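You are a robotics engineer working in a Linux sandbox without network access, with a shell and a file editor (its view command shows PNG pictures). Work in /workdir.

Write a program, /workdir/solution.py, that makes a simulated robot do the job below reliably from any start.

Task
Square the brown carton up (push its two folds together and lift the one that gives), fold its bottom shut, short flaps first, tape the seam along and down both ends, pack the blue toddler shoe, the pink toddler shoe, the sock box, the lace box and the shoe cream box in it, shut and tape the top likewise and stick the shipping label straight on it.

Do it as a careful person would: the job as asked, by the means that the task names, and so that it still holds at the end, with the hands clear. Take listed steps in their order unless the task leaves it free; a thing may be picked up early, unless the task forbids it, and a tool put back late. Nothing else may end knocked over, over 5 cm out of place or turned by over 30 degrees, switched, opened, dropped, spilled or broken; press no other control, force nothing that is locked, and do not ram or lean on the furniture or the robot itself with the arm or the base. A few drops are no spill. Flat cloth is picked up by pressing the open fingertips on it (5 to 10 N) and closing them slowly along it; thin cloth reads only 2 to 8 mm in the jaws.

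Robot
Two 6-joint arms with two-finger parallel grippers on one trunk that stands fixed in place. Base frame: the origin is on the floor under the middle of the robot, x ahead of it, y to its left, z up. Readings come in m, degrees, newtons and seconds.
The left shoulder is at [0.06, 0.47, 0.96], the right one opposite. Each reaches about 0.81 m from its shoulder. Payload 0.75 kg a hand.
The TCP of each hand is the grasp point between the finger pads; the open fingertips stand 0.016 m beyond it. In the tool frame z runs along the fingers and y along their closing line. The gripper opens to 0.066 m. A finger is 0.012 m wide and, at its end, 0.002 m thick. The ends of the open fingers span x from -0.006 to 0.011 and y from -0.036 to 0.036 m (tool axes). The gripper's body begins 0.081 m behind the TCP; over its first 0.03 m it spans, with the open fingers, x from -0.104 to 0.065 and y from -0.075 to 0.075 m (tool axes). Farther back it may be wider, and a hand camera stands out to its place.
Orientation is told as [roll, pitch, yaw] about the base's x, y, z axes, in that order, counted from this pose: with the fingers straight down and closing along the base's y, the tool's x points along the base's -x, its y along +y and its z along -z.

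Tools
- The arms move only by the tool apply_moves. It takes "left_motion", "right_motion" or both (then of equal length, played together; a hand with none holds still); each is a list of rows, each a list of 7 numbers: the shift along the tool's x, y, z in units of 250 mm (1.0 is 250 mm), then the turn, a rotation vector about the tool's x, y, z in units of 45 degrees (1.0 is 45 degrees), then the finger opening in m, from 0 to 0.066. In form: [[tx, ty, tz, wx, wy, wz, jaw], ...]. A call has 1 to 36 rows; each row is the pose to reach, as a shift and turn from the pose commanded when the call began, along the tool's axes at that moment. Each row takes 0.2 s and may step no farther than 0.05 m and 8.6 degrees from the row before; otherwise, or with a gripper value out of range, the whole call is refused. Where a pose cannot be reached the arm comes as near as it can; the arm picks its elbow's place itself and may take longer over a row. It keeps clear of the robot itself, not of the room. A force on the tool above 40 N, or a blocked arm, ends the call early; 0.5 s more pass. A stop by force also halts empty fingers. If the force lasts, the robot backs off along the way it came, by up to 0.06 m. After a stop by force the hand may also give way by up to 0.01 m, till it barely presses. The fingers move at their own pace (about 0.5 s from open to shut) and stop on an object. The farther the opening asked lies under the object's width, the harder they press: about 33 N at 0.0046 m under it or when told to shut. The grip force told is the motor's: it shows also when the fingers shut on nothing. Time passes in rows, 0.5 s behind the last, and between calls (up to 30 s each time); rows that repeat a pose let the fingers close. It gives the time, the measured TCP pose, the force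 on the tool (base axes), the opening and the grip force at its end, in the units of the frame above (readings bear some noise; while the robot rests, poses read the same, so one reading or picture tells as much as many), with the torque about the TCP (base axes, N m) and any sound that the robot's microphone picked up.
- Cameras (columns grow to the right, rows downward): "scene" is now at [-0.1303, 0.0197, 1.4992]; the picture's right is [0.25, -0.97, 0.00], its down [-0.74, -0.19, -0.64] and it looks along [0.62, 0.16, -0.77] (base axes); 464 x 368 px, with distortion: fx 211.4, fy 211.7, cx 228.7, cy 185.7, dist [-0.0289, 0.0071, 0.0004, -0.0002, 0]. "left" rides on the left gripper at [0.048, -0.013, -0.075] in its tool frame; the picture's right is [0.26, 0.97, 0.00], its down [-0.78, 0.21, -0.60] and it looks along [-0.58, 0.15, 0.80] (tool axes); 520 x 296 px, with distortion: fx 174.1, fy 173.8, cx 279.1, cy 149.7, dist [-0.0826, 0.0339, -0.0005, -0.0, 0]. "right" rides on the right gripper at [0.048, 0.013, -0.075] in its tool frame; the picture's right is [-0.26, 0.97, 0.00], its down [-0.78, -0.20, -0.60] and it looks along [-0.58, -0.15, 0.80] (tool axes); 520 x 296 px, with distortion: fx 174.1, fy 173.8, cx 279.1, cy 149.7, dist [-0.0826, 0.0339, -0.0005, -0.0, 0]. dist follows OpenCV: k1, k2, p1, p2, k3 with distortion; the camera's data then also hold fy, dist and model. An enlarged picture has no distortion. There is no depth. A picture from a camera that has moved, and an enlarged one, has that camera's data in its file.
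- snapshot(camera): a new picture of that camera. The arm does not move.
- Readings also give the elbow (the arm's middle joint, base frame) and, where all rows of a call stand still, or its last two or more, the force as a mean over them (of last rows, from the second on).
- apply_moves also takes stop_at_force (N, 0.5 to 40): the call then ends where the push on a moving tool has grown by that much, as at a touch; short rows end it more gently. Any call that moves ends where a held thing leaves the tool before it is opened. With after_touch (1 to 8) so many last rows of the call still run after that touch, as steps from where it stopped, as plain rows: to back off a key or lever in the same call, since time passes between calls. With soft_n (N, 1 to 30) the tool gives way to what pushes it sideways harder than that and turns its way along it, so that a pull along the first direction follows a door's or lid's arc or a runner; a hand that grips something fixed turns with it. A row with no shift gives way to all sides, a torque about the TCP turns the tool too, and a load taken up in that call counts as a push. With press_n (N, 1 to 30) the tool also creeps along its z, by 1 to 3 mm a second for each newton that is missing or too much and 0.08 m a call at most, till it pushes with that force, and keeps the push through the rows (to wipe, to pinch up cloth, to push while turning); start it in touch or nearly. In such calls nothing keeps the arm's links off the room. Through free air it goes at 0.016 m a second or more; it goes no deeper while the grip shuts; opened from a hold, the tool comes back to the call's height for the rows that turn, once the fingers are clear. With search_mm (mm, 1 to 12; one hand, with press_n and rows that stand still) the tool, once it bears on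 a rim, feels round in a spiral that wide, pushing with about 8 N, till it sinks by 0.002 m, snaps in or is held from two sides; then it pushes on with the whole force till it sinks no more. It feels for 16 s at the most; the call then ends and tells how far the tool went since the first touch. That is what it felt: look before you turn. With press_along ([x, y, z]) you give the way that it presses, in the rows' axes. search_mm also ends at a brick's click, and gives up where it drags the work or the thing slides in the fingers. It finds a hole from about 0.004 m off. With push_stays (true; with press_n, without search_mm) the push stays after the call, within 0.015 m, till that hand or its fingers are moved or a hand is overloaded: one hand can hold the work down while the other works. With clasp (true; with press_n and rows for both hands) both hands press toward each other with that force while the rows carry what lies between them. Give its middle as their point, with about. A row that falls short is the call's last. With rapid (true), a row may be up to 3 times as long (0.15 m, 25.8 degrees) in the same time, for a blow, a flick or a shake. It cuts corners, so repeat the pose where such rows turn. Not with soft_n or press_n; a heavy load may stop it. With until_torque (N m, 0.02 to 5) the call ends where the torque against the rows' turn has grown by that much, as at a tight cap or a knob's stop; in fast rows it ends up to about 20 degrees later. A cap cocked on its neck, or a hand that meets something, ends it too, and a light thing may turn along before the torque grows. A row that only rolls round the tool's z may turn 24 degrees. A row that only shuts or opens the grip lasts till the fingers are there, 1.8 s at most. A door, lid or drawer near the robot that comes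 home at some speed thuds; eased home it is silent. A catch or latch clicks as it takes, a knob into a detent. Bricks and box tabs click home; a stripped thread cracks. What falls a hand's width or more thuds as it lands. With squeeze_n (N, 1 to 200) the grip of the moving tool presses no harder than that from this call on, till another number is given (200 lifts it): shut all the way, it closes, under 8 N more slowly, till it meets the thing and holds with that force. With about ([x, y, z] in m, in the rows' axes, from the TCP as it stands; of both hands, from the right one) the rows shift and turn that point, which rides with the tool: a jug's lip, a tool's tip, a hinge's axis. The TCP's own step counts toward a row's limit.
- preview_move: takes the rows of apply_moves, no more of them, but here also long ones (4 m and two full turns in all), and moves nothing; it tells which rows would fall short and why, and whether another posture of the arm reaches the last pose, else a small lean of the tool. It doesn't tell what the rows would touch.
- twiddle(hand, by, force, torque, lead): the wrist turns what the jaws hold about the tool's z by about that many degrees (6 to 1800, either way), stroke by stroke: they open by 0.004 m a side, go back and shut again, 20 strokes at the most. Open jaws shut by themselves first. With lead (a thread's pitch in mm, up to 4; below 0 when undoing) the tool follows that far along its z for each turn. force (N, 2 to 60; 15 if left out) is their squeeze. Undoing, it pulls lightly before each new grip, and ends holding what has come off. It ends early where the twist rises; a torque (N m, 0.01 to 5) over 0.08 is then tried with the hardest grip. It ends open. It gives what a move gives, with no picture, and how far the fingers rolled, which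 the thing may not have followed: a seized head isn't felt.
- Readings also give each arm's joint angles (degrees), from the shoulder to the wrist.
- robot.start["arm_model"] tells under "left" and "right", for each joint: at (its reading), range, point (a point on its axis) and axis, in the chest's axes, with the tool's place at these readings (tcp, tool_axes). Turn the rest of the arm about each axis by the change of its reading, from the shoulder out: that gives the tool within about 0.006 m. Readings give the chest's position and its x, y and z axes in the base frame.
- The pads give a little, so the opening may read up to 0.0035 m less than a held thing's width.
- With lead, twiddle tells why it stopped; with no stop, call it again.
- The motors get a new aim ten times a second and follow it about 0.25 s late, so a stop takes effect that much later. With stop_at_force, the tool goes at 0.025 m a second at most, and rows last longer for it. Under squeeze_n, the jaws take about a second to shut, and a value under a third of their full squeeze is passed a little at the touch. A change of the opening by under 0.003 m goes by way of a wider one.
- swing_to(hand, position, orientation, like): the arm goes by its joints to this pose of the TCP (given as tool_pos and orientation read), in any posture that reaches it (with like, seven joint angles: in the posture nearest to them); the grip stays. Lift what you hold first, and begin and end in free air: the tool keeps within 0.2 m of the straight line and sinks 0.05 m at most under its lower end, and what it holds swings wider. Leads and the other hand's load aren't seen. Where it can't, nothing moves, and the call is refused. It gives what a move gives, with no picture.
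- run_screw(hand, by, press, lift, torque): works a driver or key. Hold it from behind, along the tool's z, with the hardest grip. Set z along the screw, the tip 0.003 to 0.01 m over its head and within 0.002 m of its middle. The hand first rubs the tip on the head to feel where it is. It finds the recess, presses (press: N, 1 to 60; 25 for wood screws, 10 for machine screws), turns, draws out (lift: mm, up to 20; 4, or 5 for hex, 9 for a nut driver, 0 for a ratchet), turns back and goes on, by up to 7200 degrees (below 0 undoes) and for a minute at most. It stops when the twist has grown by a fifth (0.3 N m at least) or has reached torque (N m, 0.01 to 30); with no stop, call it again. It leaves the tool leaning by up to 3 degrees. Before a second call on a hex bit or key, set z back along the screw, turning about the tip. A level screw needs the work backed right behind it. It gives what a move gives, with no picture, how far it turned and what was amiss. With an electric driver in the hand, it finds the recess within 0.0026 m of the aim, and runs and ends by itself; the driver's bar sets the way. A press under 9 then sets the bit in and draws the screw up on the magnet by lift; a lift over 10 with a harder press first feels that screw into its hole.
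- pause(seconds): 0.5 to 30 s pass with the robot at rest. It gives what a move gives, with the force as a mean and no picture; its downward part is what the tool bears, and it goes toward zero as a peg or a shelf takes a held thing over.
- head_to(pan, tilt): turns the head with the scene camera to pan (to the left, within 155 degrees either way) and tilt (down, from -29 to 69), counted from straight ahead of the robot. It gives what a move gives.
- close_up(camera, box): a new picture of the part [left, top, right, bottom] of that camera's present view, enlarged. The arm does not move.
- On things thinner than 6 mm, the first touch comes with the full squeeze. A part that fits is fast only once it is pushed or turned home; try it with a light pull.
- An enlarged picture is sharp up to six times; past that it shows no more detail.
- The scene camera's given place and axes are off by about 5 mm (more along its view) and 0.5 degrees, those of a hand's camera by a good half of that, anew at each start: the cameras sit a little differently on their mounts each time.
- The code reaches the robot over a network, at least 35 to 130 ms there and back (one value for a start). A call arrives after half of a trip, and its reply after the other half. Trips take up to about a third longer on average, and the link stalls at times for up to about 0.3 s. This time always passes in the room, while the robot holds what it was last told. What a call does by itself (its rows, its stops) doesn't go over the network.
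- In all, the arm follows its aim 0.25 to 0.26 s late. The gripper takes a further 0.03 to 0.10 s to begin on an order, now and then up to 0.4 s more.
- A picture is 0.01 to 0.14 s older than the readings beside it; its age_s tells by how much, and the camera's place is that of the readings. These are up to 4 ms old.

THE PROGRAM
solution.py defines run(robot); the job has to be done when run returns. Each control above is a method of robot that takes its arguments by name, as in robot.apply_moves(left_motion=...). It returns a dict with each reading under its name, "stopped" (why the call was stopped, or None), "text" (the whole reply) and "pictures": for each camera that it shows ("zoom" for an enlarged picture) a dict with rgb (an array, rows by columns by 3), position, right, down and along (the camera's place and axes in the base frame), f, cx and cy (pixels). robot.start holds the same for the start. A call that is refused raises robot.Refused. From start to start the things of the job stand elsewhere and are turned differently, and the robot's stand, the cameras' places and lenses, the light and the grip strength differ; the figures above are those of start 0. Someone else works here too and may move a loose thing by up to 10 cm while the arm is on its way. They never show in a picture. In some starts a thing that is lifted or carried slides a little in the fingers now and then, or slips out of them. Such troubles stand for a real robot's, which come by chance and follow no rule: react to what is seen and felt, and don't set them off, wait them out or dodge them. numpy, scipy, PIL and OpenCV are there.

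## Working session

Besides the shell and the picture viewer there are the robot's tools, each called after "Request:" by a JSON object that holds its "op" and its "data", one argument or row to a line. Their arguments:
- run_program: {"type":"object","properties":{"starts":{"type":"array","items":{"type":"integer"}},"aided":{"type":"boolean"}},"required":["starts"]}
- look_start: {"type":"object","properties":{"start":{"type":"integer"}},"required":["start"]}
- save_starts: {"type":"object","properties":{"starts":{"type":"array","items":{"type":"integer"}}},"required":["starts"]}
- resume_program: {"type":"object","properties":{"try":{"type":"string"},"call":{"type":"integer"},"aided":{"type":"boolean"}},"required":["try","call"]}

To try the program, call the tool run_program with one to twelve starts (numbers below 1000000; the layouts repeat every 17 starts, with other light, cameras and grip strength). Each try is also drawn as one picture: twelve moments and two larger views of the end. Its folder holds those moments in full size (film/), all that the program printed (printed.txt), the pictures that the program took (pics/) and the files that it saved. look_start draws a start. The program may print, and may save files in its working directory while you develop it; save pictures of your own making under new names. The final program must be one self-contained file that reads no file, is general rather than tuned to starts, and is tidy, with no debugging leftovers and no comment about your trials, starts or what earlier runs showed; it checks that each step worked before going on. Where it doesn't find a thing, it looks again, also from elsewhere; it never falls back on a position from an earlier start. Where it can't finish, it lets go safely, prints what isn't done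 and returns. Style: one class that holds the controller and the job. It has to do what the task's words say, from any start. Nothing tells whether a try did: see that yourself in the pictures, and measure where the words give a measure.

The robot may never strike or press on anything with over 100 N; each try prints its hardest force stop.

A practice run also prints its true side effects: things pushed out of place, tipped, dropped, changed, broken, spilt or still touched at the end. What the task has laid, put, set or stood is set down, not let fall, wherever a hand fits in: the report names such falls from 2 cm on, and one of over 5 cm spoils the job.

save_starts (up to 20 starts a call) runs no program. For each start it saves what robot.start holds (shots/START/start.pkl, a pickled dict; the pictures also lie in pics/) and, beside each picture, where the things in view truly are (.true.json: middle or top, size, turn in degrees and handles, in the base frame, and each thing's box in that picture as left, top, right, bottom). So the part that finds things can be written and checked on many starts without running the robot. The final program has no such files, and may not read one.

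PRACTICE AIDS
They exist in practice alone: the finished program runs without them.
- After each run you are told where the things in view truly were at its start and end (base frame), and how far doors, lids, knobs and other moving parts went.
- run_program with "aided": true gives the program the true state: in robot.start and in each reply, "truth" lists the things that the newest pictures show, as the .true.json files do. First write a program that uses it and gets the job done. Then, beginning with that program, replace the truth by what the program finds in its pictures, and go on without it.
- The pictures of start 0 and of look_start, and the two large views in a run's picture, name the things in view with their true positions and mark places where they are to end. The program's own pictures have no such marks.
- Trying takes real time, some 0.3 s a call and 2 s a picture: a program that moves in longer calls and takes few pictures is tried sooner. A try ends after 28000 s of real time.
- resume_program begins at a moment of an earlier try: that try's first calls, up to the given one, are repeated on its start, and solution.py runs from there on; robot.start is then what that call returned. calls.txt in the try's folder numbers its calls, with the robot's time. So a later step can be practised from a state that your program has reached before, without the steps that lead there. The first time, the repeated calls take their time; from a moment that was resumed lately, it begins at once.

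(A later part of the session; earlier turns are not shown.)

```bash
cd /workdir && cat dev.py && cat sj && cat lg && cat zs.py && cat st.py
```

```text
import sys,os,time,pickle,glob,json
import numpy as np, cv2, warnings; warnings.simplefilter("ignore")
from base import *
from lib import proj,ray,onz,loadpic
np.set_printoptions(precision=3,suppress=True,linewidth=160)
class DevMix:
    n=0; truth={}; seen={}
    def __init__(s,robot):
        s.extra=('scene' not in robot.start.get('pictures',{}))+('left_tool_pos' not in robot.start)
        if 'scene' not in robot.start.get('pictures',{}): robot.start.setdefault('pictures',{}).update(robot.snapshot(camera='scene')['pictures'])
        if 'left_tool_pos' not in robot.start: robot.start.update({k:v for k,v in robot.pause(seconds=0.5).items() if k!='pictures'})
        super().__init__(robot)
    def call(s,name,**k):
        s.dump(); r=super().call(name,**k); s.n+=1
        if r.get('truth'): s.truth={t['name']:t for t in r['truth']}; s.seen={**s.seen,**s.truth}
        if r.get('stopped'): print('STOP',s.n,r['stopped'][:90])
        for k,v in r.items():
            if 'hear' in k and set(str(v))<=set('rip, '): print('r'*str(v).count('rip'),end=' ')
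            elif 'reach' in k or 'sound' in k or 'hear' in k: print('!!',s.n,k[:10],str(v)[:110])
        return r
    def force(s,h): return np.array(s.reading[h+'_wrist_force'])
    def dump(s):
        if getattr(s.robot,'dry',0)!=1:
            with open('state2.pkl','ab') as f: pickle.dump((s.n,{k:v for k,v in s.__dict__.items() if k not in('robot','reading','sc','scene','extra')},{k:v for k,v in s.reading.items() if k not in('pictures','text')}),f)
    def look(s,point,width,*a):
        v=super().look(point,width,*a)
        if getattr(s.robot,'dry',0)!=1:
            with open('views.pkl','ab') as f: pickle.dump(dict(n=s.n,who=sys._getframe(1).f_code.co_name,view=tuple(v),truth=s.truth,q={h:s.joints(h) for h in HANDS},held=tuple(s.held or ()),box=tuple(s.box or ()),point=point),f)
        return v
    def restore(s,run,call):
        s.__dict__.update(state_at(run,call)[1]); s.n=call+s.extra; s.aim={h:Pose(*a) for h,a in s.aim.items()}
    def rep(s,tag='',hs=HANDS):
        o=f"[{s.n}] {tag}"
        for h in hs:
            p,R=s.measured(h)
            o+=f" {h[0]}{p} e{np.round((p-s.aim[h][0])*1e3).astype(int)} F{np.round(s.force(h)).astype(int)} w{s.width(h)}"
        print(' '.join(o.split()))
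    def tru(s,tag='',names=('brown carton','brown carton inside')):
        T=s.truth; o=[]
        for n,t in sorted(T.items()):
            if 'now' in t and abs(t['now'])>0.6: o.append(''.join(w[0] for w in n.split()[2:])+f"={t['now']:.0f}")
        for n in names:
            if n in T: o.append(f"{n.split()[-1]}{T[n].get('centre',T[n].get('top'))} y{T[n]['yaw']:.0f} t{T[n].get('tilt','')}")
        print(f'[{s.n}]',tag,' '.join(o))
    def snap(s,cam='scene'): return s.call('snapshot',camera=cam)['pictures'][cam]
    def at(s,P,size,cam='scene'):
        P=np.asarray(P,float)
        if cam=='scene':
            if not hasattr(s,'sc'): s.sc=s.snap()
            pic=s.sc; W,H=464,368
        else:
            p,R=s.measured(cam); g=SIDE[cam]
            pic=dict(position=p+R@vec(0.048,-0.013*g,-0.075),right=R@vec(0.26*g,0.97,0),down=R@vec(-0.78,0.21*g,-0.6),along=R@vec(-0.58,0.15*g,0.8),f=174.1,cx=279.1,cy=149.7); W,H=520,296
        u,v=proj(pic,P); w=min(size/2/np.linalg.norm(P-pic['position'])*pic['f'],W/2-1); h=w*H/W
        u=np.clip(u,w,W-w); v=np.clip(v,h,H-h)
        return s.call('close_up',camera=cam,box=[int(b) for b in (u-w,v-h,u+w,v+h)])['pictures']['zoom']
class Dev(DevMix,Packer): pass
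def states(run):
    o=[]
    with open(glob.glob(rundir(run)+'/state*.pkl')[0],'rb') as f:
        try:
            while True: o.append(pickle.load(f))
        except EOFError: return o
class Dry:
    dry=1
    class Refused(Exception): pass
    def __init__(s,start=14,reading=None):
        s.start=pickle.load(open(f'/workdir/shots/{start}/start.pkl','rb')); s.start.update(reading or {}); s.start={k:v for k,v in s.start.items() if k!='heard' and 'reach' not in k}; s.start['stopped']=None; s.r=dict(s.start)
    ymax=0
    def put(s,h,p,R,q):
        if h=='left': s.ymax=max(s.ymax,0.5+0.3*np.sin(np.radians(-q[1]))*np.sin(np.radians(q[0])),(p+HAND@R.T)[:,1].max(),forward(h,q)[2][4][0][1]+0.04)
        s.r=dict(s.r); s.r[h+'_tool_pos']=list(p); s.r[h+'_orientation']=Rot.from_matrix(R@DOWN).as_euler('xyz',degrees=True); s.r[h+'_joint angles']=np.insert(q,2,0)
    def swing_to(s,hand,position,orientation,like):
        q=np.delete(like,2); s.put(hand,*forward(hand,q)[:2],q); print('  swing',hand[0],q.astype(int)); return s.r
    def apply_moves(s,**k):
        for h in HANDS:
            if h+'_motion' in k:
                p0=np.array(s.r[h+'_tool_pos']); R0=Rot.from_euler('xyz',s.r[h+'_orientation'],degrees=True).as_matrix()@DOWN; q=np.delete(s.r[h+'_joint angles'],2)
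                for w in np.array(k[h+'_motion']):
                    p=p0+R0@w[:3]*0.25; R=R0@Rot.from_rotvec(w[3:6]*45,degrees=True).as_matrix(); q=nearest(h,p,R,q)
                s.put(h,p,R,q); s.r[h+'_gripper_width']=w[6]
                if os.environ.get('Q'): print('  q',h[0],q.astype(int))
        return s.r
    def pause(s,**k): return s.r
    def head_to(s,**k): return dict(s.r,pictures=s.start['pictures'])
    def snapshot(s,camera): return {'pictures':s.start['pictures']}
    def close_up(s,camera,box): return {'pictures':{'zoom':s.start['pictures'][camera]}}
def true_carton(T):
    """middle, axes (length toward the left wall, front->back, bottom->top), rack angle"""
    g=lambda n:T.get('brown carton '+n)
    W={w:g(w+' wall') for w in ('left','right','back') if g(w+' wall')}
    phi=[180-t['now'] if w=='back' else t['now'] for w,t in W.items()]
    phi=phi[0] if phi else 90.
    c,s=cs(phi); d=vec(-c,s,0); n=vec(s,c,0)
    A=[];B=[]
    loc={'left':0.125*X,'right':-0.125*X,'back':0.085*d,'front':-0.085*d}; out={'left':n,'right':-n,'back':Y,'front':-Y}
    for w,t in W.items(): A.append(loc[w]+0.00175*out[w]);B.append(t['centre'])
    for w in loc:
        for e,sg in (('bottom',-1),('top',1)):
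            t=g(f'{w} {e} flap')
            if t:
                a=loc[w]+0.00175*out[w]+sg*Z*(0.052 if w in('left','right') else 0.0555); ax=np.cross(sg*Z,-out[w])
                for k in (-0.08,0.08): A.append(a+k*ax); B.append(vec(*t['pivot'])+k*vec(*t['axis']))
    A=np.array(A);B=np.array(B)
    R=Rot.align_vectors(B-B.mean(0),A-A.mean(0))[0].as_matrix(); p=B.mean(0)-R@A.mean(0)
    return p,R,phi,np.abs(A@R.T+p-B).max()
def _tc(s,tag=''):
    try:
        p,R,phi,e=true_carton(s.truth)
        s.tru(f"{tag} c{p} yaw{np.degrees(np.arctan2(-R[0,0],R[1,0])):.0f} ax{np.round(R[:,2],2)}",()); return p,R
    except Exception as e: print('no truth'); return vec(0.36,0.1,0.88),np.column_stack([Y,X,-Z])
DevMix.tc=_tc
def both(L): return {h:[o[h] for o in L] for h in L[0]}
def state_at(run,call):
    if os.path.exists(rundir(run)+'/state2.pkl'): return [s for s in states(run) if s[0]==call][-1]
    L=[l.split() for l in open(rundir(run)+'/calls.txt')]
    later=sum(int(l[0])>call and l[3] not in('snapshot','close_up') for l in L)-(L[-1][3]=='head_to')
    return states(run)[-1-later+('092' in rundir(run))]
def rundir(run): return glob.glob('/workdir/runs/%03d*'%run)[0] if isinstance(run,int) else '/workdir/runs/'+run
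def dry(run,call): return Dry(int(rundir(run).split('start')[1])%17,state_at(run,call)[2])
def _see(b,t,p=1,C=vec(0.38,0.08,0.92),size=0.6):
    if p: b.at(C,size)
    b.rep(); c,R=b.tc(t); return c,turn(Z,np.degrees(np.arctan2(-R[0,0],R[1,0])))
DevMix.see=_see
def true_gun(T):
    t=T['red tape gun']; c=vec(*t['centre']); d=vec(*t['handles'][0])-c; best=[]
    def res(x):
        R=Rot.from_rotvec(x).as_matrix()
        return np.r_[(R@vec(-0.0933,-0.017,0)-d)*1000,np.degrees(np.arccos(np.clip(R[2,2],-1,1)))-t['tilt'],(np.abs(R[2])@t['size']-np.ptp(t['foot_top_z']))*500]
    return c,res
def _tg(b,tag='',guess=None):
    if 'red tape gun' not in b.truth or isinstance(b.robot,Dry): return
    c,res=true_gun(b.truth); p,T=b.measured('left')
    r=least_squares(res,Rot.from_matrix(T@b.held[1]).as_rotvec()); R=Rot.from_rotvec(r.x).as_matrix(); P=c+R@vec(0.141,-0.05,0)
    print(' '.join(f"[{b.n}] {tag} roller{P} u{R[:,0].round(2)} w{R[:,2].round(2)} inhand{(T.T@(P-p)*1000).round()} {Rot.from_matrix(DOWN.T@T.T@R).as_rotvec(degrees=True).round()} fit{r.cost:.0f}".split()))
    return T.T@(P-p),T.T@R
DevMix.tg=_tg
def _gunkit(b,c,A):
    top=c+0.0573*Z
    def gun(y,z,lean=0,F=(0,0),x=0):
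        T=A@turn(X,-lean)@np.column_stack([-Z,-Y,-X])@b.held[1].T
        return Pose(top+A@vec(x,y,z)-T@b.held[0],T,0,3.5*Z+A@vec(0,*F),np.cross(T@b.held[0],A@vec(0,*F)+1.5*Z))
    def see(t,y=-0.12,z=-0.01,p=1,size=0.22):
        if p: b.at(top+A@vec(0,y,z),size)
        if isinstance(b.robot,Dry) or 'red tape gun' not in b.truth: return b.held
        cc,R,phi,_=true_carton(b.truth); g,res=true_gun(b.truth); p,T=b.measured('left'); B=turn(Z,np.degrees(np.arctan2(-R[0,0],R[1,0])))
        W=Rot.from_rotvec(least_squares(res,Rot.from_matrix(T@b.held[1]).as_rotvec()).x).as_matrix(); P=g+W@vec(0.141,-0.05,0); u=B.T@W[:,0]
        fl=[t['now'] for n,t in b.truth.items() if 'flap' in n and ('front' in n or 'back' in n) and t['now']>20]
        print(' '.join(f"[{b.n}] {t} roller{(B.T@(P-cc-0.0573*Z)*1000).round()} lean{np.degrees(np.arctan2(-u[1],-u[2])):.0f} side{np.degrees(np.arcsin(u[0])):.0f} inhand{(T.T@(P-p)*1000).round()} e{(A.T@(p-b.aim['left'].p)*1000).round()} F{(A.T@b.force('left')).round()} M{(A.T@b.reading['left_wrist_torque']).round(1)} w{b.width('left')} box{(A.T@(cc-c)*1000).round()} {fl}".replace('. ',' ').replace('.]',']').split()))
        return T.T@(P-p),T.T@W
    return gun,see
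DevMix.gunkit=_gunkit
def _cal14(b):
    b.offset={'left':vec(-1.6,-0.4,0.3,3.5,3.2,0),'right':vec(0.5,0,-0.1,0.5,0.8,0)}
    for h in HANDS:
        q=nearest(h,*b.aim[h][:2],b.joints(h)); p,R,_=forward(h,q+b.offset[h]); b.aim[h]=b.aim[h]._replace(p=p,axes=R)
DevMix.cal14=_cal14
M14=vec(5,5.5,-5.2,-0.4,-0.6,-0.5)
def loadview(f,mount=np.zeros(6)):
    d=json.load(open(f[:-4]+'.json')); ax=Rot.from_matrix(np.column_stack([d[k] for k in ('right','down','along')])).as_matrix()
    return remounted(View(cv2.imread(f)[...,::-1].copy(),vec(*d['position']),ax,d['f'],vec(d['cx'],d['cy'])),mount)
def ortho(v,c,R,w,h,k=2000):
    g=np.stack(np.meshgrid(np.arange(-w/2,w/2,1/k),np.arange(h/2,-h/2,-1/k)),-1)
    return cv2.remap(v.rgb,project(v,c+g@R[:,:2].T).astype('f'),None,1)
def grid(im,k=2000,d=0.02):
    h,w=im.shape[:2]; im=im.copy()
    for i in range(-20,21):
        col=(0,255,0) if i==0 else (0,160,255); x=int(w/2+i*d*k); y=int(h/2+i*d*k)
        if 0<=x<w: im[::4,x]=col
        if 0<=y<h: im[y,::4]=col
    return im
def save(im): cv2.imwrite('/workdir/pics/a.png',np.ascontiguousarray(im[...,::-1]))

def fmt(x): return ' '.join(str(x).replace('. ',' ').replace('.]',']').split()).replace('[ ','[')
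class TruthMix:
    def tbox(b):
        if any('flap' in n for n in b.truth): b.lastc=true_carton(b.truth)
        c,R,phi,_=b.lastc; y=R[:,0]*np.sign(R[1,0]+R[0,0]); return Place(c+0.0573*Z,turn(Z,np.degrees(np.arctan2(-y[0],y[1])))),R,phi
    def tgun(b):
        g,res=true_gun(b.truth); p,T=b.measured('left')
        W=Rot.from_rotvec(least_squares(res,Rot.from_matrix(T@b.held[1]).as_rotvec()).x).as_matrix(); return g+W@GUN_ROLLER,W
    def note(b,tag,box=None):
        if isinstance(b.robot,Dry): print(' ',tag,b.joints('left').astype(int),b.joints('right').astype(int)); return
        b.at(vec(0.38,0.1,0.88),0.6); o=f'[{b.n}] {tag}'
        try:
            B,R,phi=b.tbox(); t=f" box{(B.p*1000).round()} {heading(B):.0f} tilt{np.degrees(np.arccos(abs(R[2,2]))):.0f} rack{phi:.0f} "
            e='top' if R[2,2]>0 else 'bottom'; t+=' '.join(f"{w[0]}{b.truth[n]['now']:.0f}" for w in ('left','right','front','back') if (n:=f'brown carton {w} {e} flap') in b.truth)
            o+=t*(t!=getattr(b,'lastt','')); b.lastt=t
        except Exception: B=Place(0*X,np.eye(3))
        for h in HANDS[:1 if box else 2]: o+=f" {h[0].upper()} e{(B.axes.T@(b.measured(h)[0]-b.aim[h].p)*1000).round()} F{(B.axes.T@b.force(h)).round()} w{b.width(h)*1000:.0f}"
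        if box and 'red tape gun' in b.truth:
            P,W=b.tgun(); u=B.axes.T@W[:,0]; p,T=b.measured('left')
            o+=f" roller{(B.axes.T@(P-B.p)*1000).round()} lean{np.degrees(np.arctan2(-u[1],-u[2])):.0f} side{np.degrees(np.arcsin(u[0])):.0f} inhand{(T.T@(P-p)*1000).round()} M{(B.axes.T@b.reading['left_wrist_torque'])[0]:.2f} w{b.width('left')*1000:.1f}"
        print(fmt(o))
class Stub:
    def find_gun(b):
        if isinstance(b.robot,Dry): return Place(vec(0.479,0.416,0.769),turn(Z,10))
        b.snap(); t=b.seen.get('red tape gun',dict(centre=(0.479,0.416,0.769),yaw=10)); return Place(vec(*t['centre']),turn(Z,t['yaw']))
    def find_roller(b):
        if isinstance(b.robot,Dry): return b.held
        b.snap(); P,W=b.tgun(); p,T=b.measured('left'); return Place(T.T@(P-p),T.T@W)
    def find_label(b):
        if isinstance(b.robot,Dry): return Place(vec(0.685,0.235,0.815),np.eye(3))
        b.snap(); t=b.seen['shipping label']; return Place(vec(*t['centre']),turn(Z,t['yaw']+90))
    def show(b,label):
        if isinstance(b.robot,Dry): return b.note('label')
        b.at(b.aim['left'].p+0.04*b.aim['left'].axes[:,2],0.3); t=b.truth.get('shipping label',{})
        print(fmt(f"[{b.n}] tip{b.measured('left')[0]+0.016*b.measured('left')[1][:,2]} F{b.force('left').round()} w{b.width('left')} {t.get('centre')} y{t.get('yaw')} t{t.get('tilt')} {t.get('foot_top_z')}"))
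    def find_box(b,guess):
        if isinstance(b.robot,Dry): return guess
        b.at(guess.p,0.6); return b.tbox()[0]
class Aided(Stub,TruthMix,DevMix,Packer): pass

def guarded(f):
    def g(robot):
        try: f(robot)
        except Exception as e:
            import traceback; print('ERR',repr(e)[:300],[f'{x.name}:{x.lineno}' for x in traceback.extract_tb(e.__traceback__)][1:])
    return g

def views(run):
    o=[]
    with open(rundir(run)+'/views.pkl','rb') as f:
        try:
            while True: o.append(pickle.load(f)); o[-1]['view']=View(*o[-1]['view'])
        except EOFError: return o
PAL=dict(other=(0,255,255),bench=(150,150,150),white=(255,255,255),dark=(0,0,0),violet=(90,0,160),blue=(80,160,255),pink=(255,150,200),brown=(150,110,50),tape=(255,170,0),red=(255,0,0),orange=(255,90,0),yellow=(255,255,0),green=(0,200,0),hidden=(0,70,70),grey=(80,80,80))
def paint(v): return np.array([PAL[k] for k in KINDS],np.uint8)[v.kinds]
def overlay(v,parts,P,im=None):
    im=(v.rgb if im is None else im).copy()
    for p in parts: cv2.polylines(im,[cv2.convexHull((16*project(v,P.p+p.corners@P.axes.T)).astype(np.int32))],True,(0,255,0),1,cv2.LINE_AA,4)
    return im
def sheet(ims,cols,w):
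    ims=[cv2.resize(i,(w,int(w*.8)),interpolation=cv2.INTER_AREA) for i in ims]; ims+=[ims[0]*0]*(-len(ims)%cols)
    save(np.vstack([np.hstack(ims[i:i+cols]) for i in range(0,len(ims),cols)]))

TN={'blue shoe':'blue toddler shoe','pink shoe':'pink toddler shoe','label':'shipping label','tape gun':'red tape gun','flat carton':'brown carton inside'}
def tplace(T,name):
    t=T.get(TN.get(name,name))
    if not t: return None
    A=turn(Z,t['yaw']+90*(name.endswith('box') or name in('label','flat carton')))
    c=vec(*t['top'])+A@vec(0.05,0.126,0) if 'carton' in name else vec(*t['centre'])
    return Place(vec(*c[:2],THINGS[name].height),A)
def ps(P): return fmt(f"{(P.p[:2]*1000).round()} {heading(P):.0f}")
class Log(TruthMix,DevMix,Packer):
    """real perception; prints how it compares with the truth (aided runs)"""
    def note(b,tag,*a):
        if tag not in b.quiet: super().note(tag,*a)
    quiet=('shorts','astride','pinch','stood','out','right','left')
    def note_push(b,push,free=0.0218): print(f"({push} {abs(b.box.axes[:,0]@b.reading['left_wrist_torque']):.2f} {1000*(b.width('left')-free):.1f})",end='')
    def note_glance(b,name,view,place):
        l=b.places[name]; print(' glance',fmt(((place.p-l.p)[:2]*1000).round()),round(angle_between(place.axes,l.axes)),fmt(np.round(likeness(view,THINGS[name].parts,place),2)))
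    def find(b,name):
        P=super().find(name); T=tplace(b.truth,name)
        if T and (np.linalg.norm(P.p-T.p)>0.012 or abs((heading(P)-heading(T)+90)%180-90)>6): print(f'[{b.n}] OFF',name,ps(P),'true',ps(T))
        return P
    def pick(b,name):
        print(f'[{b.n}] pick',name,ps(b.places[name]),fmt('%.0f %s'%b.best_hold(name,b.places[name]))); return super().pick(name)
    def free_place(b,*a): P=super().free_place(*a); print(' to',ps(P)); return P
    def find_tube(b): P,r=super().find_tube(); print(' tube',ps(P),round(r)); return P,r
    def note_goods(b):
        b.at(b.box.p,0.4); B=b.tbox()[0]
        print(fmt(' goods '+' '.join(f"{n[:4]}{(B.axes.T@(vec(*t['centre'])-B.p)*1000).round()} t{t.get('tilt',0)}" for n in GOODS if n not in b.places and (t:=b.truth.get(TN.get(n,n))))))
    def note_label(b,view,want,seen):
        t=b.truth.get('shipping label'); B=b.tbox()[0] if t else None
        print(fmt(f" label off{(want.axes.T@(seen.p-want.p)*1000).round()} {heading(seen)-heading(want):.0f} {np.round(likeness(view,LABEL,seen),2)}"+(f" true{(B.axes.T@(vec(*t['centre'])-B.p)*1000).round()} {(t['yaw']-heading(B)+45)%90-45:.0f} t{t.get('tilt')}" if t else '')))
    def attempt(b,words,method,*a):
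        def m(*a):
            try: method(*a)
            except Exception as e:
                import traceback; print(f'[{b.n}] FAIL',[f'{x.name}:{x.lineno}' for x in traceback.extract_tb(e.__traceback__)][1:-1]); b.note('fail'); raise
        return super().attempt(words,m,*a)
    def find_box(b,*f):
        P=super().find_box(*f); o=''
        if any('flap' in n for n in b.truth): o=ps(b.tbox()[0])
        if o: T=b.tbox()[0]; print(fmt(f" berr{(T.axes.T@(P.p-T.p)*1000)[:2].round()}{heading(P)-heading(T):+.0f}"+(f' {b.flaps.round()}' if len(f)>1 else '')),end=' ')
        return P
    def find_roller(b):
        super().find_roller(); o=''
        if 'red tape gun' in b.truth: P,W=b.tgun(); p,T=b.measured('left'); o=f"{(T.T@(P-p)*1000).round()} {angle_between(W,T@b.held.axes):.0f}"
        print(fmt(f' held {(b.held.p*1000).round()} true {o}'))
class DryJob(Log):
    def calibrate(b): b.park(*HANDS)
    def look(b,*a): return None
    def approach(b,h,name,go): go(b.places[name]); return b.places[name]
    def width(b,h): return 0.022
    def note(b,*a):
        if os.environ.get('Q'): super().note(*a)
    def find(b,name):
        if name not in b.places: b.places[name]=tplace(b.T,name)
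        return b.places[name]
    def find_tube(b): b.k=getattr(b,'k',-1)+1; return b.places['flat carton'],(-88,-6)[min(b.k,1)]
    def find_box(b,*f): b.flaps=np.zeros(4); return b.box
    def find_roller(b): b.held=Place(vec(.141,.032,.131),turn(Y,-5)@GUN_SLANT.T)
    def note_goods(b): pass
    def note_label(b,*a): pass
    def note_push(b,*a): pass
    def roll(b,*a,**k): super().roll(*a,**k); return 'rip snap' if sys._getframe(1).f_code.co_name=='lay_strip' else 'rip'
    def free_place(b,*a):
        b.look=lambda *a:b.room; P=super().free_place(*a); del b.look; return P
def job(robot,first=0,last=99,AT=None,extra=None,retry=False,before=None):
    import contextlib,traceback
    b=Log(robot); err=None
    if AT: b.restore(*AT)
    if before: before(b)
    for h in HANDS: robot.start['pictures'].setdefault(h,dict(rgb=np.zeros((296,520,3))))
    with open('log.txt','w',buffering=1) as o, contextlib.redirect_stdout(o):
        try:
            for i,(w,f,*a) in list(enumerate(b.steps()))[first:last+1]:
                print(f'== {i} @{b.n}')
                if not retry: f(*a)
                elif not b.attempt(w,f,*a): raise RuntimeError(f'step {i}')
            if extra: extra(b)
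        except Exception as e: err=f"ERR {repr(e)[:200]} {[f'{x.name}:{x.lineno}' for x in traceback.extract_tb(e.__traceback__)][1:]}"; print(err)
    b.dump(); print((err or 'END')[:60],b.n)
rd=lambda f:cv2.imread(f)[...,::-1].copy()
zooms=lambda r:sorted(glob.glob(rundir(r)+'/pics/*zoom.png'),key=lambda f:int(os.path.basename(f).split('_')[0]))
#!/bin/bash
# sj first last [run call]
AT=None; [ -n "$3" ] && AT="('$3',$4)"
printf "import sys\nsys.path.insert(0,'/workdir')\nfrom dev import *\ndef run(robot): job(robot,$1,$2,$AT)\n" > /workdir/solution.py; date +%T
#!/bin/bash
# lg RUN[_startS] [lines]
for d in /workdir/runs/$( [[ $1 == *_* ]] && echo $1 || printf '%03d*' $1); do echo $(basename $d); sed '/roller/s/ box\[.* L e/ e/' $d/log.txt | cut -c1-450 | tail -${2:-60}; done
from dev import *
# zs.py RUN[_startS] cols width a:b | i,j,k  (indices into the zoom pictures)
r=sys.argv[1]; fs=sorted(glob.glob(rundir(int(r) if r.isdigit() else r)+'/pics/*zoom.png'),key=lambda f:int(os.path.basename(f).split('_')[0]))
a=sys.argv[4]; fs=eval(f'fs[{a}]') if ':' in a else [fs[int(i)] for i in a.split(',')]
fs+=[sorted(glob.glob(os.path.dirname(fs[0])+'/../film/*'))[int(i)] for i in sys.argv[5:]]
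sheet([cv2.imread(f)[...,::-1] for f in fs],int(sys.argv[2]),int(sys.argv[3]))
from dev import *
# st.py RUN a b : readings per call in the box frame
r=sys.argv[1]; r=int(r) if r.isdigit() else r
for n,d,rd_ in states(r):
    if int(sys.argv[2])<=n<=int(sys.argv[3]):
        b=Log.__new__(Log); b.__dict__.update(d); b.reading=rd_; B=b.box or Place(0*X,np.eye(3))
        o=f"{n} {rd_['time_s']:.0f}"
        for h in HANDS: o+=f" {h[0]}{(B.axes.T@(b.measured(h)[0]-B.p)*1000).round()} e{(B.axes.T@(b.measured(h)[0]-b.aim[h].p)*1000).round()} F{(B.axes.T@b.force(h)).round()} w{b.width(h)*1000:.1f}"
        if b.held: p,T=b.measured('left'); o+=f" R{(B.axes.T@(p+T@b.held.p-B.p)*1000).round()} M{B.axes[:,0]@rd_['left_wrist_torque']:.2f}"
        if o[o.index(' l'):]!=globals().get('last'): print(fmt(o),rd_.get('heard',''))
        last=o[o.index(' l'):]
```

```bash
cd /workdir && sed -n 420,900p base.py
```

```text
def redness(view, box, points):
    """How much redder some points on the carton's middle plane look than the board to both sides of them."""
    tint = cv2.GaussianBlur(np.log(view.rgb + 8.0) @ (1, -0.75, -0.25), None, 2.5)
    pixels = project(view, box.p + np.array([points + x * X for x in (0, -0.052, 0.052)]) @ box.axes.T)
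    middle, *sides = cv2.remap(tint, pixels.astype(np.float32), None, cv2.INTER_LINEAR)
    return middle - np.percentile(sides, 60)


def heading(place):
    return np.degrees(np.arctan2(place.axes[1, 0], place.axes[0, 0]))


def close(a, b, distance, degrees):
    """Whether two places lie within a distance, with their lengths in line within some degrees."""
    return np.linalg.norm(a.p - b.p) < distance and abs((heading(a) - heading(b) + 90) % 180 - 90) < degrees


def partway(a, b, t):
    return Place(*between(Pose(*a), Pose(*b), t)[:2])


def together(steps):
    """Each hand's way, from a list of the poses of both."""
    return {h: [step[h] for step in steps] for h in steps[0]}


def demand(condition, complaint):
    if not condition:
        raise RuntimeError(complaint)


class Packer:
    def __init__(self, robot):
        self.robot = robot
        self.reading = robot.start
        self.offset = {h: np.zeros(6) for h in HANDS}
        self.mount = np.zeros(6)
        self.scene = as_view(robot.start["pictures"]["scene"])
        self.sent = {h: self.as_read(h) for h in HANDS}
        self.aim = {h: Pose(*self.measured(h), 0.066) for h in HANDS}
        self.sense = {h: np.zeros(6) for h in HANDS}
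        self.drift = {h: np.zeros(6) for h in HANDS}
        self.bench = self.box = self.flaps = self.held = self.gun_spot = self.gun_home = None
        self.carrying = ()
        self.heard = ""
        self.floor = {h: 0.002 for h in HANDS}
        self.places = {}

    # ---- arms ----

    def call(self, name, **arguments):
        reply = getattr(self.robot, name)(**arguments)
        if "left_tool_pos" in reply:
            self.reading = reply
        self.heard += str(reply.get("heard", ""))
        return reply

    def as_read(self, hand):
        axes = Rot.from_euler("xyz", self.reading[hand + "_orientation"], degrees=True).as_matrix()
        return np.array(self.reading[hand + "_tool_pos"]), axes @ DOWN

    def joints(self, hand):
        return np.delete(self.reading[hand + "_joint angles"], 2) + self.offset[hand]

    def measured(self, hand):
        return forward(hand, self.joints(hand))[:2]

    def tip_of(self, hand):
        return within(Place(*self.measured(hand)), 0, 0, 0.016)

    def width(self, hand):
        return self.reading[hand + "_gripper_width"]

    def order(self, hand, q, sense, pose):
        """The tool pose to ask for so that the joints truly come to rest at q."""
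        return forward(hand, q - self.offset[hand] - self.drift[hand] + lag(hand, q, sense, pose))[:2]

    def settle(self, *hands):
        """Let hands that touch nothing come to rest, and learn how far off their aim they do."""
        self.call("pause", seconds=0.6)
        for h in hands:
            miss = self.joints(h) - self.posture(h)
            if np.abs(miss).max() < 5:
                self.drift[h] = self.drift[h] + 0.7 * miss

    def posture(self, hand):
        """The joint angles that the hand is aimed at."""
        q = nearest(hand, *self.aim[hand][:2], self.joints(hand))
        return self.joints(hand) if q is None else q

    def swing(self, bend=0, **poses):
        """Take hands by their joints to poses in free air."""
        poses = {h: eased(h, pose) for h, pose in poses.items()}
        ends = {h: reaching(h, pose, bend) for h, pose in poses.items()}
        demand(all(q is not None for q in ends.values()), "a place is out of the arm's reach")
        for _ in range(3):
            reason = self.play({h: [(between(self.aim[h], pose, i / 8), q)
                                    for i, q in enumerate(arched(h, self.posture(h), ends[h]))] for h, pose in poses.items()})
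            if not reason or self.reading["stopped"]:
                break
        demand(not reason, reason)
        self.settle(*poses)

    def move(self, left=None, right=None, step=0.025, spin=6.0, hold=0, **options):
        """Take one or both hands along straight lines through their poses."""
        corners = {h: w if isinstance(w, list) else [w] for h, w in zip(HANDS, (left, right)) if w is not None}
        ways = {h: [(self.aim[h], self.posture(h))] for h in corners}
        for i in range(max(map(len, corners.values()))):
            legs = {h: (ways[h][-1][0], w[min(i, len(w) - 1)]) for h, w in corners.items()}
            count = max(max(np.linalg.norm(b.p - a.p) / step, angle_between(a.axes, b.axes) / spin,
                            np.linalg.norm(b.push - a.push) / 3) for a, b in legs.values())
            for h, (a, b) in legs.items():
                for t in np.linspace(0, 1, int(count) + 2)[1:]:
                    pose = eased(h, between(a, b, t))
                    q = nearest(h, pose.p, pose.axes, ways[h][-1][1])
                    demand(q is not None and margin(q) > 3, f"the {h} arm cannot follow its way")
                    ways[h].append((pose, q))
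        reason = self.play({h: way + way[-1:] * hold for h, way in ways.items()}, **options)
        demand(not reason or "stop_at_force" in options, reason)

    def play(self, ways, **options):
        """Run through lists of (pose, joint angles) together, in rows that are short enough."""
        orders, sense = {h: [] for h in ways}, dict(self.sense)
        for i in range(1, len(next(iter(ways.values())))):
            count = max(rows_needed(h, way[i - 1][1], way[i][1]) for h, way in ways.items())
            for h, way in ways.items():
                (a, qa), (b, qb) = way[i - 1:i + 1]
                for t in np.arange(1, count + 1) / count:
                    pose, sense[h] = between(a, b, t), np.clip(sense[h] + (qb - qa) / count / 0.15, -1, 1)
                    orders[h].append((pose, self.order(h, qa + t * (qb - qa), sense[h], pose), sense[h]))
        return self.send(orders, **options)

    def send(self, orders, **options):
        """Give the arms their orders, passing over slight shortfalls; tell why the motion was cut short, if it was."""
        def row(hand, pose, order):
            p, axes = self.sent[hand]
            turned = Rot.from_matrix(axes.T @ order[1]).as_rotvec(degrees=True)
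            return np.r_[axes.T @ (order[0] - p) / 0.25, turned / 45, pose.jaw].tolist()

        while any(orders.values()):
            reply = self.call("apply_moves", **{h + "_motion": [row(h, *o[:2]) for o in orders[h][:36]] for h in orders}, **options)
            if reply["stopped"]:
                for h in HANDS:
                    self.aim[h], self.sent[h] = Pose(*self.measured(h), self.aim[h].jaw), self.as_read(h)
                return reply["stopped"]
            short = {key.split()[0]: text for key, text in reply.items() if "out of reach" in key}
            done = min((int(re.search(r"\d+", text)[0]) for text in short.values()), default=36)
            for h in orders:
                (self.aim[h], self.sent[h], self.sense[h]), orders[h] = orders[h][:done][-1], orders[h][done:]
            for h in short:
                self.sent[h] = self.order(h, self.joints(h), self.sense[h], self.aim[h])
                self.aim[h] = Pose(*self.measured(h), *self.aim[h][2:])
            for h, text in short.items():
                step = row(h, *orders[h][0][:2]) if orders[h] else np.zeros(6)
                if not re.search(r"short by 0\.00", text) or np.linalg.norm(step[:3]) > 0.19 or np.linalg.norm(step[3:6]) > 0.185:
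                    return f"the {h} hand falls short in {text}"
        return None

    def grip(self, hand, jaw, **options):
        self.move(**{hand: self.aim[hand]._replace(jaw=jaw)}, **options)

    def shifted(self, hand, shift, **changes):
        return self.aim[hand]._replace(p=self.aim[hand].p + shift, **changes)

    def park(self, *hands):
        """Raise the hands out of the camera's view of the bench."""
        self.swing(**{h: Pose(vec(0.32, 0.4 * SIDE[h], 1.24), aimed(-15 * SIDE[h], 50)) for h in hands})

    # ---- camera ----

    def look(self, point, width, camera="scene"):
        """A close-up of a field that wide around a point, by the scene camera or that on a hand."""
        def placed(picture):
            view = as_view(picture)
            if camera == "scene":
                return remounted(view, self.mount)
            (read, read_axes), (p, axes) = self.as_read(camera), self.measured(camera)
            return view._replace(p=p + axes @ read_axes.T @ (view.p - read), axes=axes @ read_axes.T @ view.axes)

        whole = self.scene if camera == "scene" else placed(self.call("snapshot", camera=camera)["pictures"][camera])
        size = vec(*whole.rgb.shape[1::-1])
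        half = size / 2 * min(1, width * whole.f / ((point - whole.p) @ whole.axes[:, 2]) / (1.26 * size[1]))
        middle = np.clip(project(whole, point), half, size - half)
        box = np.r_[middle - half, middle + half].round().astype(int).tolist()
        view = placed(self.call("close_up", camera=camera, box=box)["pictures"]["zoom"])
        if self.bench is None:
            return view
        if camera == "scene":
            return sorted_out(view, self.bench, uncovered(view, {h: self.joints(h) for h in HANDS}))
        paleness = view.rgb.min(axis=2)
        return sorted_out(view, np.median(view.rgb[paleness >= np.percentile(paleness, 65)], axis=0) + 1, True)

    def fingertip(self, hand):
        """A close-up of the shut fingers and the pixel of their tip."""
        p, axes = self.measured(hand)
        view = self.look(p, 0.22)
        root, end = project(view, p + vec(0 * X, FINGERTIP * Z) @ axes.T)
        grey = cv2.medianBlur(view.rgb.max(axis=2), 3)
        near = cv2.circle(np.zeros_like(grey), end.astype(int), 90, 1, -1) > 0
        finger = blobs(opened(near & (grey <= np.percentile(grey[near], [2, 75]).mean()), 5))[0]
        reach = finger @ unit(end - root)
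        last = reach > reach.max() - 12
        return view, finger[last].mean(axis=0) + (reach.max() - reach[last].mean()) * unit(end - root)

    def show_fingertips(self, hand, room):
        """Show the shut fingers to the camera over plain parts of the bench, in many postures."""
        grey = cv2.GaussianBlur(np.log(room.rgb.max(axis=2) + 5.0), None, 0.8)
        plain = (np.hypot(*np.gradient(grey)) < 0.07) & (grey > np.percentile(grey, 90) - 0.45)
        clearance = cv2.distanceTransform(plain.astype(np.uint8), cv2.DIST_L2, 3)
        chance, g, sightings = np.random.default_rng(0), SIDE[hand], []
        low, high = vec(0.25, -0.2, 0.88, -30, 20, -50), vec(0.55, 0.42, 1.12, 150, 105, 50)
        for draw in low + (high - low) * chance.beta(0.5, 0.5, (20000, 6)):
            p, axes = draw[:3] * (1, g, 1), aimed(-g * draw[3], draw[4]) @ turn(Z, draw[5])
            u, v = project(room, p + axes @ FINGERTIP).astype(int)
            ground = at_height(room, vec(u, v), TABLE)
            if ground[0] > 0.66 or abs(ground[1]) > 0.6 or clearance[v, u] < 8 or unit(p - room.p) @ axes[:, 2] > 0.7:
                continue
            q = reaching(hand, Pose(p, axes))
            if q is None or lowest(hand, q) < 0.86 or abs(q[4]) < 15 or g * (p - 0.2 * axes[:, 2])[1] > 0.48:
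                continue
            try:
                self.swing(**{hand: Pose(p, axes, 0)})
                sightings.append((hand, self.joints(hand), *self.fingertip(hand)))
            except IndexError:
                continue
            if len(sightings) == 24:
                break
        self.park(hand)
        return sightings

    def calibrate(self):
        """Find how the camera is mounted and how far each joint's reading is off."""
        self.park(*HANDS)
        self.call("head_to", pan=3, tilt=50)
        self.scene = as_view(self.call("snapshot", camera="scene")["pictures"]["scene"])
        room = self.look(vec(0.4, 0, TABLE), 9)
        sightings = [s for hand in HANDS for s in self.show_fingertips(hand, room)]

        def unpack(x):
            return x[:6], {"left": np.r_[x[6:11], 0], "right": np.r_[x[11:16], 0]}, FINGERTIP + x[16:] / 1000

        def misses(x):
            mount, offset, fingertip = unpack(x)
            errors = [x / np.r_[5, 5, 8, [0.5] * 3, [1.5, 1, 1, 3, 3] * 2, [2] * 3]]
            for hand, q, view, pixel in sightings:
                p, axes, _ = forward(hand, q + offset[hand])
                seen = project(remounted(view, mount), p + axes @ fingertip)
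                errors.append((seen - pixel) * 1000 * np.linalg.norm(p - view.p) / view.f)
            return np.concatenate(errors)

        rough = least_squares(misses, np.zeros(19), loss="soft_l1")
        self.mount, self.offset, _ = unpack(least_squares(misses, rough.x, loss="cauchy", f_scale=2).x)
        self.scene, self.bench = remounted(self.scene, self.mount), bench_colour(room)
        self.aim = {h: Pose(*self.measured(h), self.aim[h].jaw) for h in HANDS}

    # ---- finding ----

    def outlooks(self, name):
        """Ways to look for a thing: where it was last, at its part of the bench, and from the hands above that."""
        (near, right), (far, left) = THINGS[name].area
        idle = [h for h in HANDS if not self.aim[h].push.any()]
        if name in self.places:
            yield self.places[name].p, THINGS[name].field + 0.2, "scene"
            self.park(*idle)
        for width in (0.8, 0.5):
            for y in np.linspace(right + width / 3, left - width / 3, int(2 * (left - right) / width) + 1):
                yield vec((near + far) / 2, y, TABLE), width, "scene"
        for y in np.clip(np.linspace(right, left, 5)[[2, 1, 3]], -0.5, 0.45):
            hand = HANDS[int(y < 0)]
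            if hand in idle:
                self.swing(**{hand: Pose(vec(0.3, y, 1.06), aimed(0, 110), 0.066)})
                yield vec(0.3, y, TABLE), 9, hand
                self.park(hand)

    def find(self, name):
        thing = THINGS[name]
        for point, width, camera in self.outlooks(name):
            place = search(self.look(point, width, camera), thing, thing.area)
            if place:
                middle = within(place, *thing.parts[-1].corners.mean(axis=0)) if thing.field > 0.5 else place.p
                view = self.look(middle, thing.field, camera)
                place = search(view, thing, middle[:2] + thing.field * vec([-0.3], [0.3]))
                if place and convincing(view, thing.parts, place):
                    if camera in HANDS:
                        self.park(camera)
                    self.places[name] = place
                    return place
        raise RuntimeError(f"the {name} is nowhere to be seen")

    def find_tube(self):
        """The left fold of the lying carton, and by how much it is racked."""
        last = self.places["flat carton"]
        view = self.look(within(last, 0, -0.17, 0.06), 0.75)

        def model(x):
            return carton(True, x[3], [0] * 4), lying(nudged(last, x), x[3])

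        x = fit(view, model, [vec(0, y, 0, rack) for y in (-50, 0, 50) for rack in (-85, -60, -40, -10)])
        demand(convincing(view, *model(x)), "the carton is not where it was laid")
        self.places["flat carton"] = nudged(last, x)
        return nudged(last, x), x[3]

    def find_box(self, *foldings):
        """Look where the standing carton has got to; its upper flaps should be folded in about one of these ways."""
        last, legs = self.box, self.box.p[2] > 0.9
        view = self.look(last.p - 0.04 * Z, 0.6)

        def attempt(folded):
            def model(x):
                return carton(legs, (-2 if legs else 2) + x[3] / 2, 2 * x[4:] + folded), nudged(last, x)

            guesses = [np.r_[shift, np.zeros(5)] for shift in block(*[[-50, 0, 50]] * 3)]
            x = fit(view, model, guesses, np.r_[0, 0, 0, 1 + np.mean(folded), np.ones(4)])
            return *model(x), 2 * x[4:] + folded

        parts, place, flaps = max(map(attempt, foldings), key=lambda a: (tally(view, *a[:2]) * worth(a[0])).sum())
        agreeing, against = likeness(view, parts, place)
        demand(agreeing > 0.4 and against < 0.15, "the carton does not stand as it should")
        self.box, self.flaps = place, flaps
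        return place

    def approach(self, hand, name, go_to):
        """Bring a hand up to a thing by go_to(place), again if it has been moved meanwhile; tell where it lies."""
        unmoved = False
        for _ in range(4):
            last, thing = self.places[name], THINGS[name]
            go_to(last)
            self.settle(hand)
            view = self.look(last.p, thing.field, hand)
            place = follow(view, thing.parts, last)
            self.note_glance(name, view, place)
            if convincing(view, thing.parts, place, 0.25) and close(place, last, 0.015, 9):
                return partway(last, place, 0.5)
            if unmoved:
                return last
            self.move(**{hand: self.shifted(hand, 0.1 * Z)})
            self.park(hand)
            unmoved = close(self.find(name), last, 0.01, 6)
        raise RuntimeError(f"the {name} does not stay in place")

    # ---- goods ----

    def clearance(self, points, name):
        """How far points keep off the deck and off all goods on the bench but one."""
        return min([np.maximum(points[:, 0] - DECK[0], points[:, 2] - DECK[1]).min() - 0.012] +
                   [gap(points, place, body) for other, place in self.places.items() if other != name
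                    for body in THINGS[other].bodies])

    def holding(self, name, place, hold, up=0, jaw=None):
        """The right hand's pose on a good, for a hold of (heading, pitch, roll) in the good's axes."""
        point = vec(-0.02, 0, 0.018) if name.endswith("shoe") else vec(-0.008 * cs(hold[0])[0], 0, 0.008)
        point[2] += up + 0.025 * abs(cs(hold[2])[1])
        return tip(within(place, *point), place.axes @ turn(X, hold[2]) @ aimed(*hold[:2]), jaw)

    def awkwardness(self, name, place, hold):
        """How far a hold is from the one that suits packing, with a surcharge for a tight fit; inf out of reach."""
        pose = self.holding(name, place, hold)
        low, high = (reaching("right", self.holding(name, place, hold, up)) for up in (0, 0.14))
        if low is None or high is None or np.abs(low - high).max() > 60 or min(margin(low), margin(high), low[4]) < 9:
            return np.inf
        tight = max(0, 0.008 - self.clearance(pose.p + HAND @ pose.axes.T, name))
        return abs(hold[1] - (92 if name.endswith("shoe") else 70)) + 1.3 * abs(hold[2]) + 2500 * tight

    def best_hold(self, name, place):
        holds = product((0, 180), range(50, 125, 10), range(-30, 31, 10))
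        cost, hold = min((self.awkwardness(name, place, h) + name.endswith("shoe") * h[0] / 7, h) for h in holds)
        demand(cost < np.inf, f"the {name} is out of reach")
        return cost, hold

    def pick(self, name):
        def go_to(place):
            hold = self.best_hold(name, place)[1]
            self.swing(right=self.holding(name, place, hold, 0.14, 0.066))
            self.move(right=self.holding(name, place, hold, 0.085))

        place = self.approach("right", name, go_to)
        hold = self.best_hold(name, self.places[name])[1]
        self.move(right=self.holding(name, place, hold), step=0.012)
        self.grip("right", 0)
        demand(0.015 < self.width("right") < 0.064, f"the {name} is not in the fingers")
        self.carrying = ("right",)
        self.move(right=self.holding(name, place, hold, 0.13), step=0.015)
        demand(self.width("right") > 0.015, f"the {name} has slipped from the fingers")
        return hold

    def work_room(self):
        """The blocks of bench that the carton and the hands need before the goods are packed."""
        flats = [partway(self.places["flat carton"], self.opening_place(), t) for t in (0, 0.5, 1)]
        needs = block([-0.15, 0.15], [-0.44, 0.3], [-1, 1]), block([-0.09, 0.09], [-0.55, 0], [-1, 1])
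        return [*product(flats, needs), (self.racking_place(), block([-0.16, 0.16], [-0.29, 0.3], [-1, 1])),
                (PACKING, block([-0.11, 0.11], [-0.15, 0.15], [-1, 1])),
                (PACKING, block([-0.05, 0.05], [-0.25, 0], [-0.06, 1]))]

    def free_place(self, name, hold):
        """A bare place on the bench, out of the way, where a good can be set down and taken again."""
        view, body, rooms = self.look(vec(0.42, -0.3, TABLE), 0.9), GOODS[name].bodies[0], self.work_room()
        bare = among("bench white")[view.kinds].astype(np.uint8)
        for other in GOODS.keys() & self.places.keys():
            outline = np.vstack([footprint(self.places[other], b, 0.012) + z * Z for b in GOODS[other].bodies for z in b[:2, 2]])
            cv2.fillConvexPoly(bare, cv2.convexHull(project(view, outline).astype(np.int32)), 1)
        bare, choices = np.pad(~opened(bare == 0, 7), (0, 1)), []
        for x, y, yaw in np.random.default_rng(0).uniform((0.26, -0.55, -180), (0.6, 0, 180), (4000, 3)):
            place = Place(vec(x, y, TABLE), turn(Z, yaw))
            rim = footprint(place, body, 0.015)
            u, v = np.clip(project(view, rim), -1, view.kinds.shape[::-1]).astype(int).T
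            if bare[v, u].all() and rim[:, 0].max() < 0.64 and intrusion(name, place, rooms) < -0.012:
                room = min(0.05, self.clearance(footprint(place, body) + 0.02 * Z, name))
                again = (hold[0] * name.endswith("box"), 90 if name.endswith("shoe") else 70, 0)
                cost = self.awkwardness(name, place, (*hold[:2], 0)) + self.awkwardness(name, place, again)
                choices.append((cost + 300 * (room < 0.015) - 400 * room - 60 * np.linalg.norm(place.p - PACKING.p), place))
        cost, place = min(choices, key=lambda choice: choice[0], default=(np.inf, None))
        demand(cost < np.inf, f"there is no room for the {name}")
        return place

    def put_aside(self, name):
        goal = self.free_place(name, self.best_hold(name, self.places[name])[1])
        hold = (*self.pick(name)[:2], 0)
        self.swing(right=self.holding(name, goal, hold, 0.13))
        self.move(right=self.holding(name, goal, hold, 0.002), step=0.012)
        self.grip("right", 0.066)
        self.carrying = ()
        self.move(right=self.holding(name, goal, hold, 0.13))
        self.places[name] = goal
        self.park("right")

    def make_room(self):
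        self.gun_spot = self.gun_spot or self.find("tape gun")
        for _ in range(9):
            self.find("flat carton")
            crowding = [name for name in GOODS if intrusion(name, self.find(name), self.work_room()) > 0]
            if not crowding:
                return
            self.put_aside(min(crowding, key=lambda name: self.best_hold(name, self.places[name])[0] - 30 * name.endswith("shoe")))
        raise RuntimeError("the goods are still in the way")

    def pack(self, name, roll):
        """Lay a shoe heel first at the near end, or a box at the far end, with the hand rolled toward one side."""
        if name not in self.places:
            return
        for other in list(GOODS)[list(GOODS).index(name):]:
            self.find(other)
        is_shoe = name.endswith("shoe")
        cost, hold = self.best_hold(name, self.places[name])
        if cost > 25 or is_shoe and hold[0]:
            self.put_aside(name)
            self.find(name)
        hold = self.pick(name)
        self.swing(right=tip(vec(0.38, -0.28, 1.0), aimed(30, 85)))
        box = self.find_box(0)
        axes = box.axes @ turn(Y, -roll) @ aimed(90, np.clip(hold[1], 88, 100) if is_shoe else 67)
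        (c, s), side = cs(roll), 0.098 * (box.axes.T @ axes)[0, 2]
        y, z = (-0.058, 0.018 * c + 0.027 * abs(s)) if is_shoe else (0.073, 0.008 * c + 0.024 * abs(s))
        above = tip(within(box, side, y + (0.015 if is_shoe else -0.03), 0.135), axes)
        self.move(right=above)
        self.settle("right")
        del self.places[name]
        for aside in (0, 0.006, -0.006):
            x = side + np.sign(side) * aside
            self.move(right=tip(within(box, x, y + (0.005 if is_shoe else -0.008), z - 0.05), axes), step=0.014)
            self.move(right=tip(within(box, x, y, z - 0.107), axes), step=0.005)
            depth = box.p[2] + z - self.tip_of("right")[2]
            self.note(f"in {depth:.3f}")
            if depth > (0.092 if is_shoe else 0.06):
                break
        self.grip("right", min(0.066, self.width("right") + 0.012))
        self.carrying = ()
        self.move(right=above, step=0.015)
        self.park("right")
        self.note_goods()

    # ---- carton ----
    # A standing carton's place is the middle of its shut top; y runs along the seam, away from the right arm.

    def racking_place(self):
        """Where the left fold is to lie while the carton is squared, clear of the tape gun."""
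        return Place(vec(0.39, np.clip(self.gun_spot.p[1] - 0.26, 0.1, 0.22), TABLE), np.eye(3))

    def opening_place(self):
        """The nearest place of the flat carton at which the soft arms can push its folds together hard enough."""
        def give(hand, pose):
            q = reaching(hand, pose)
```

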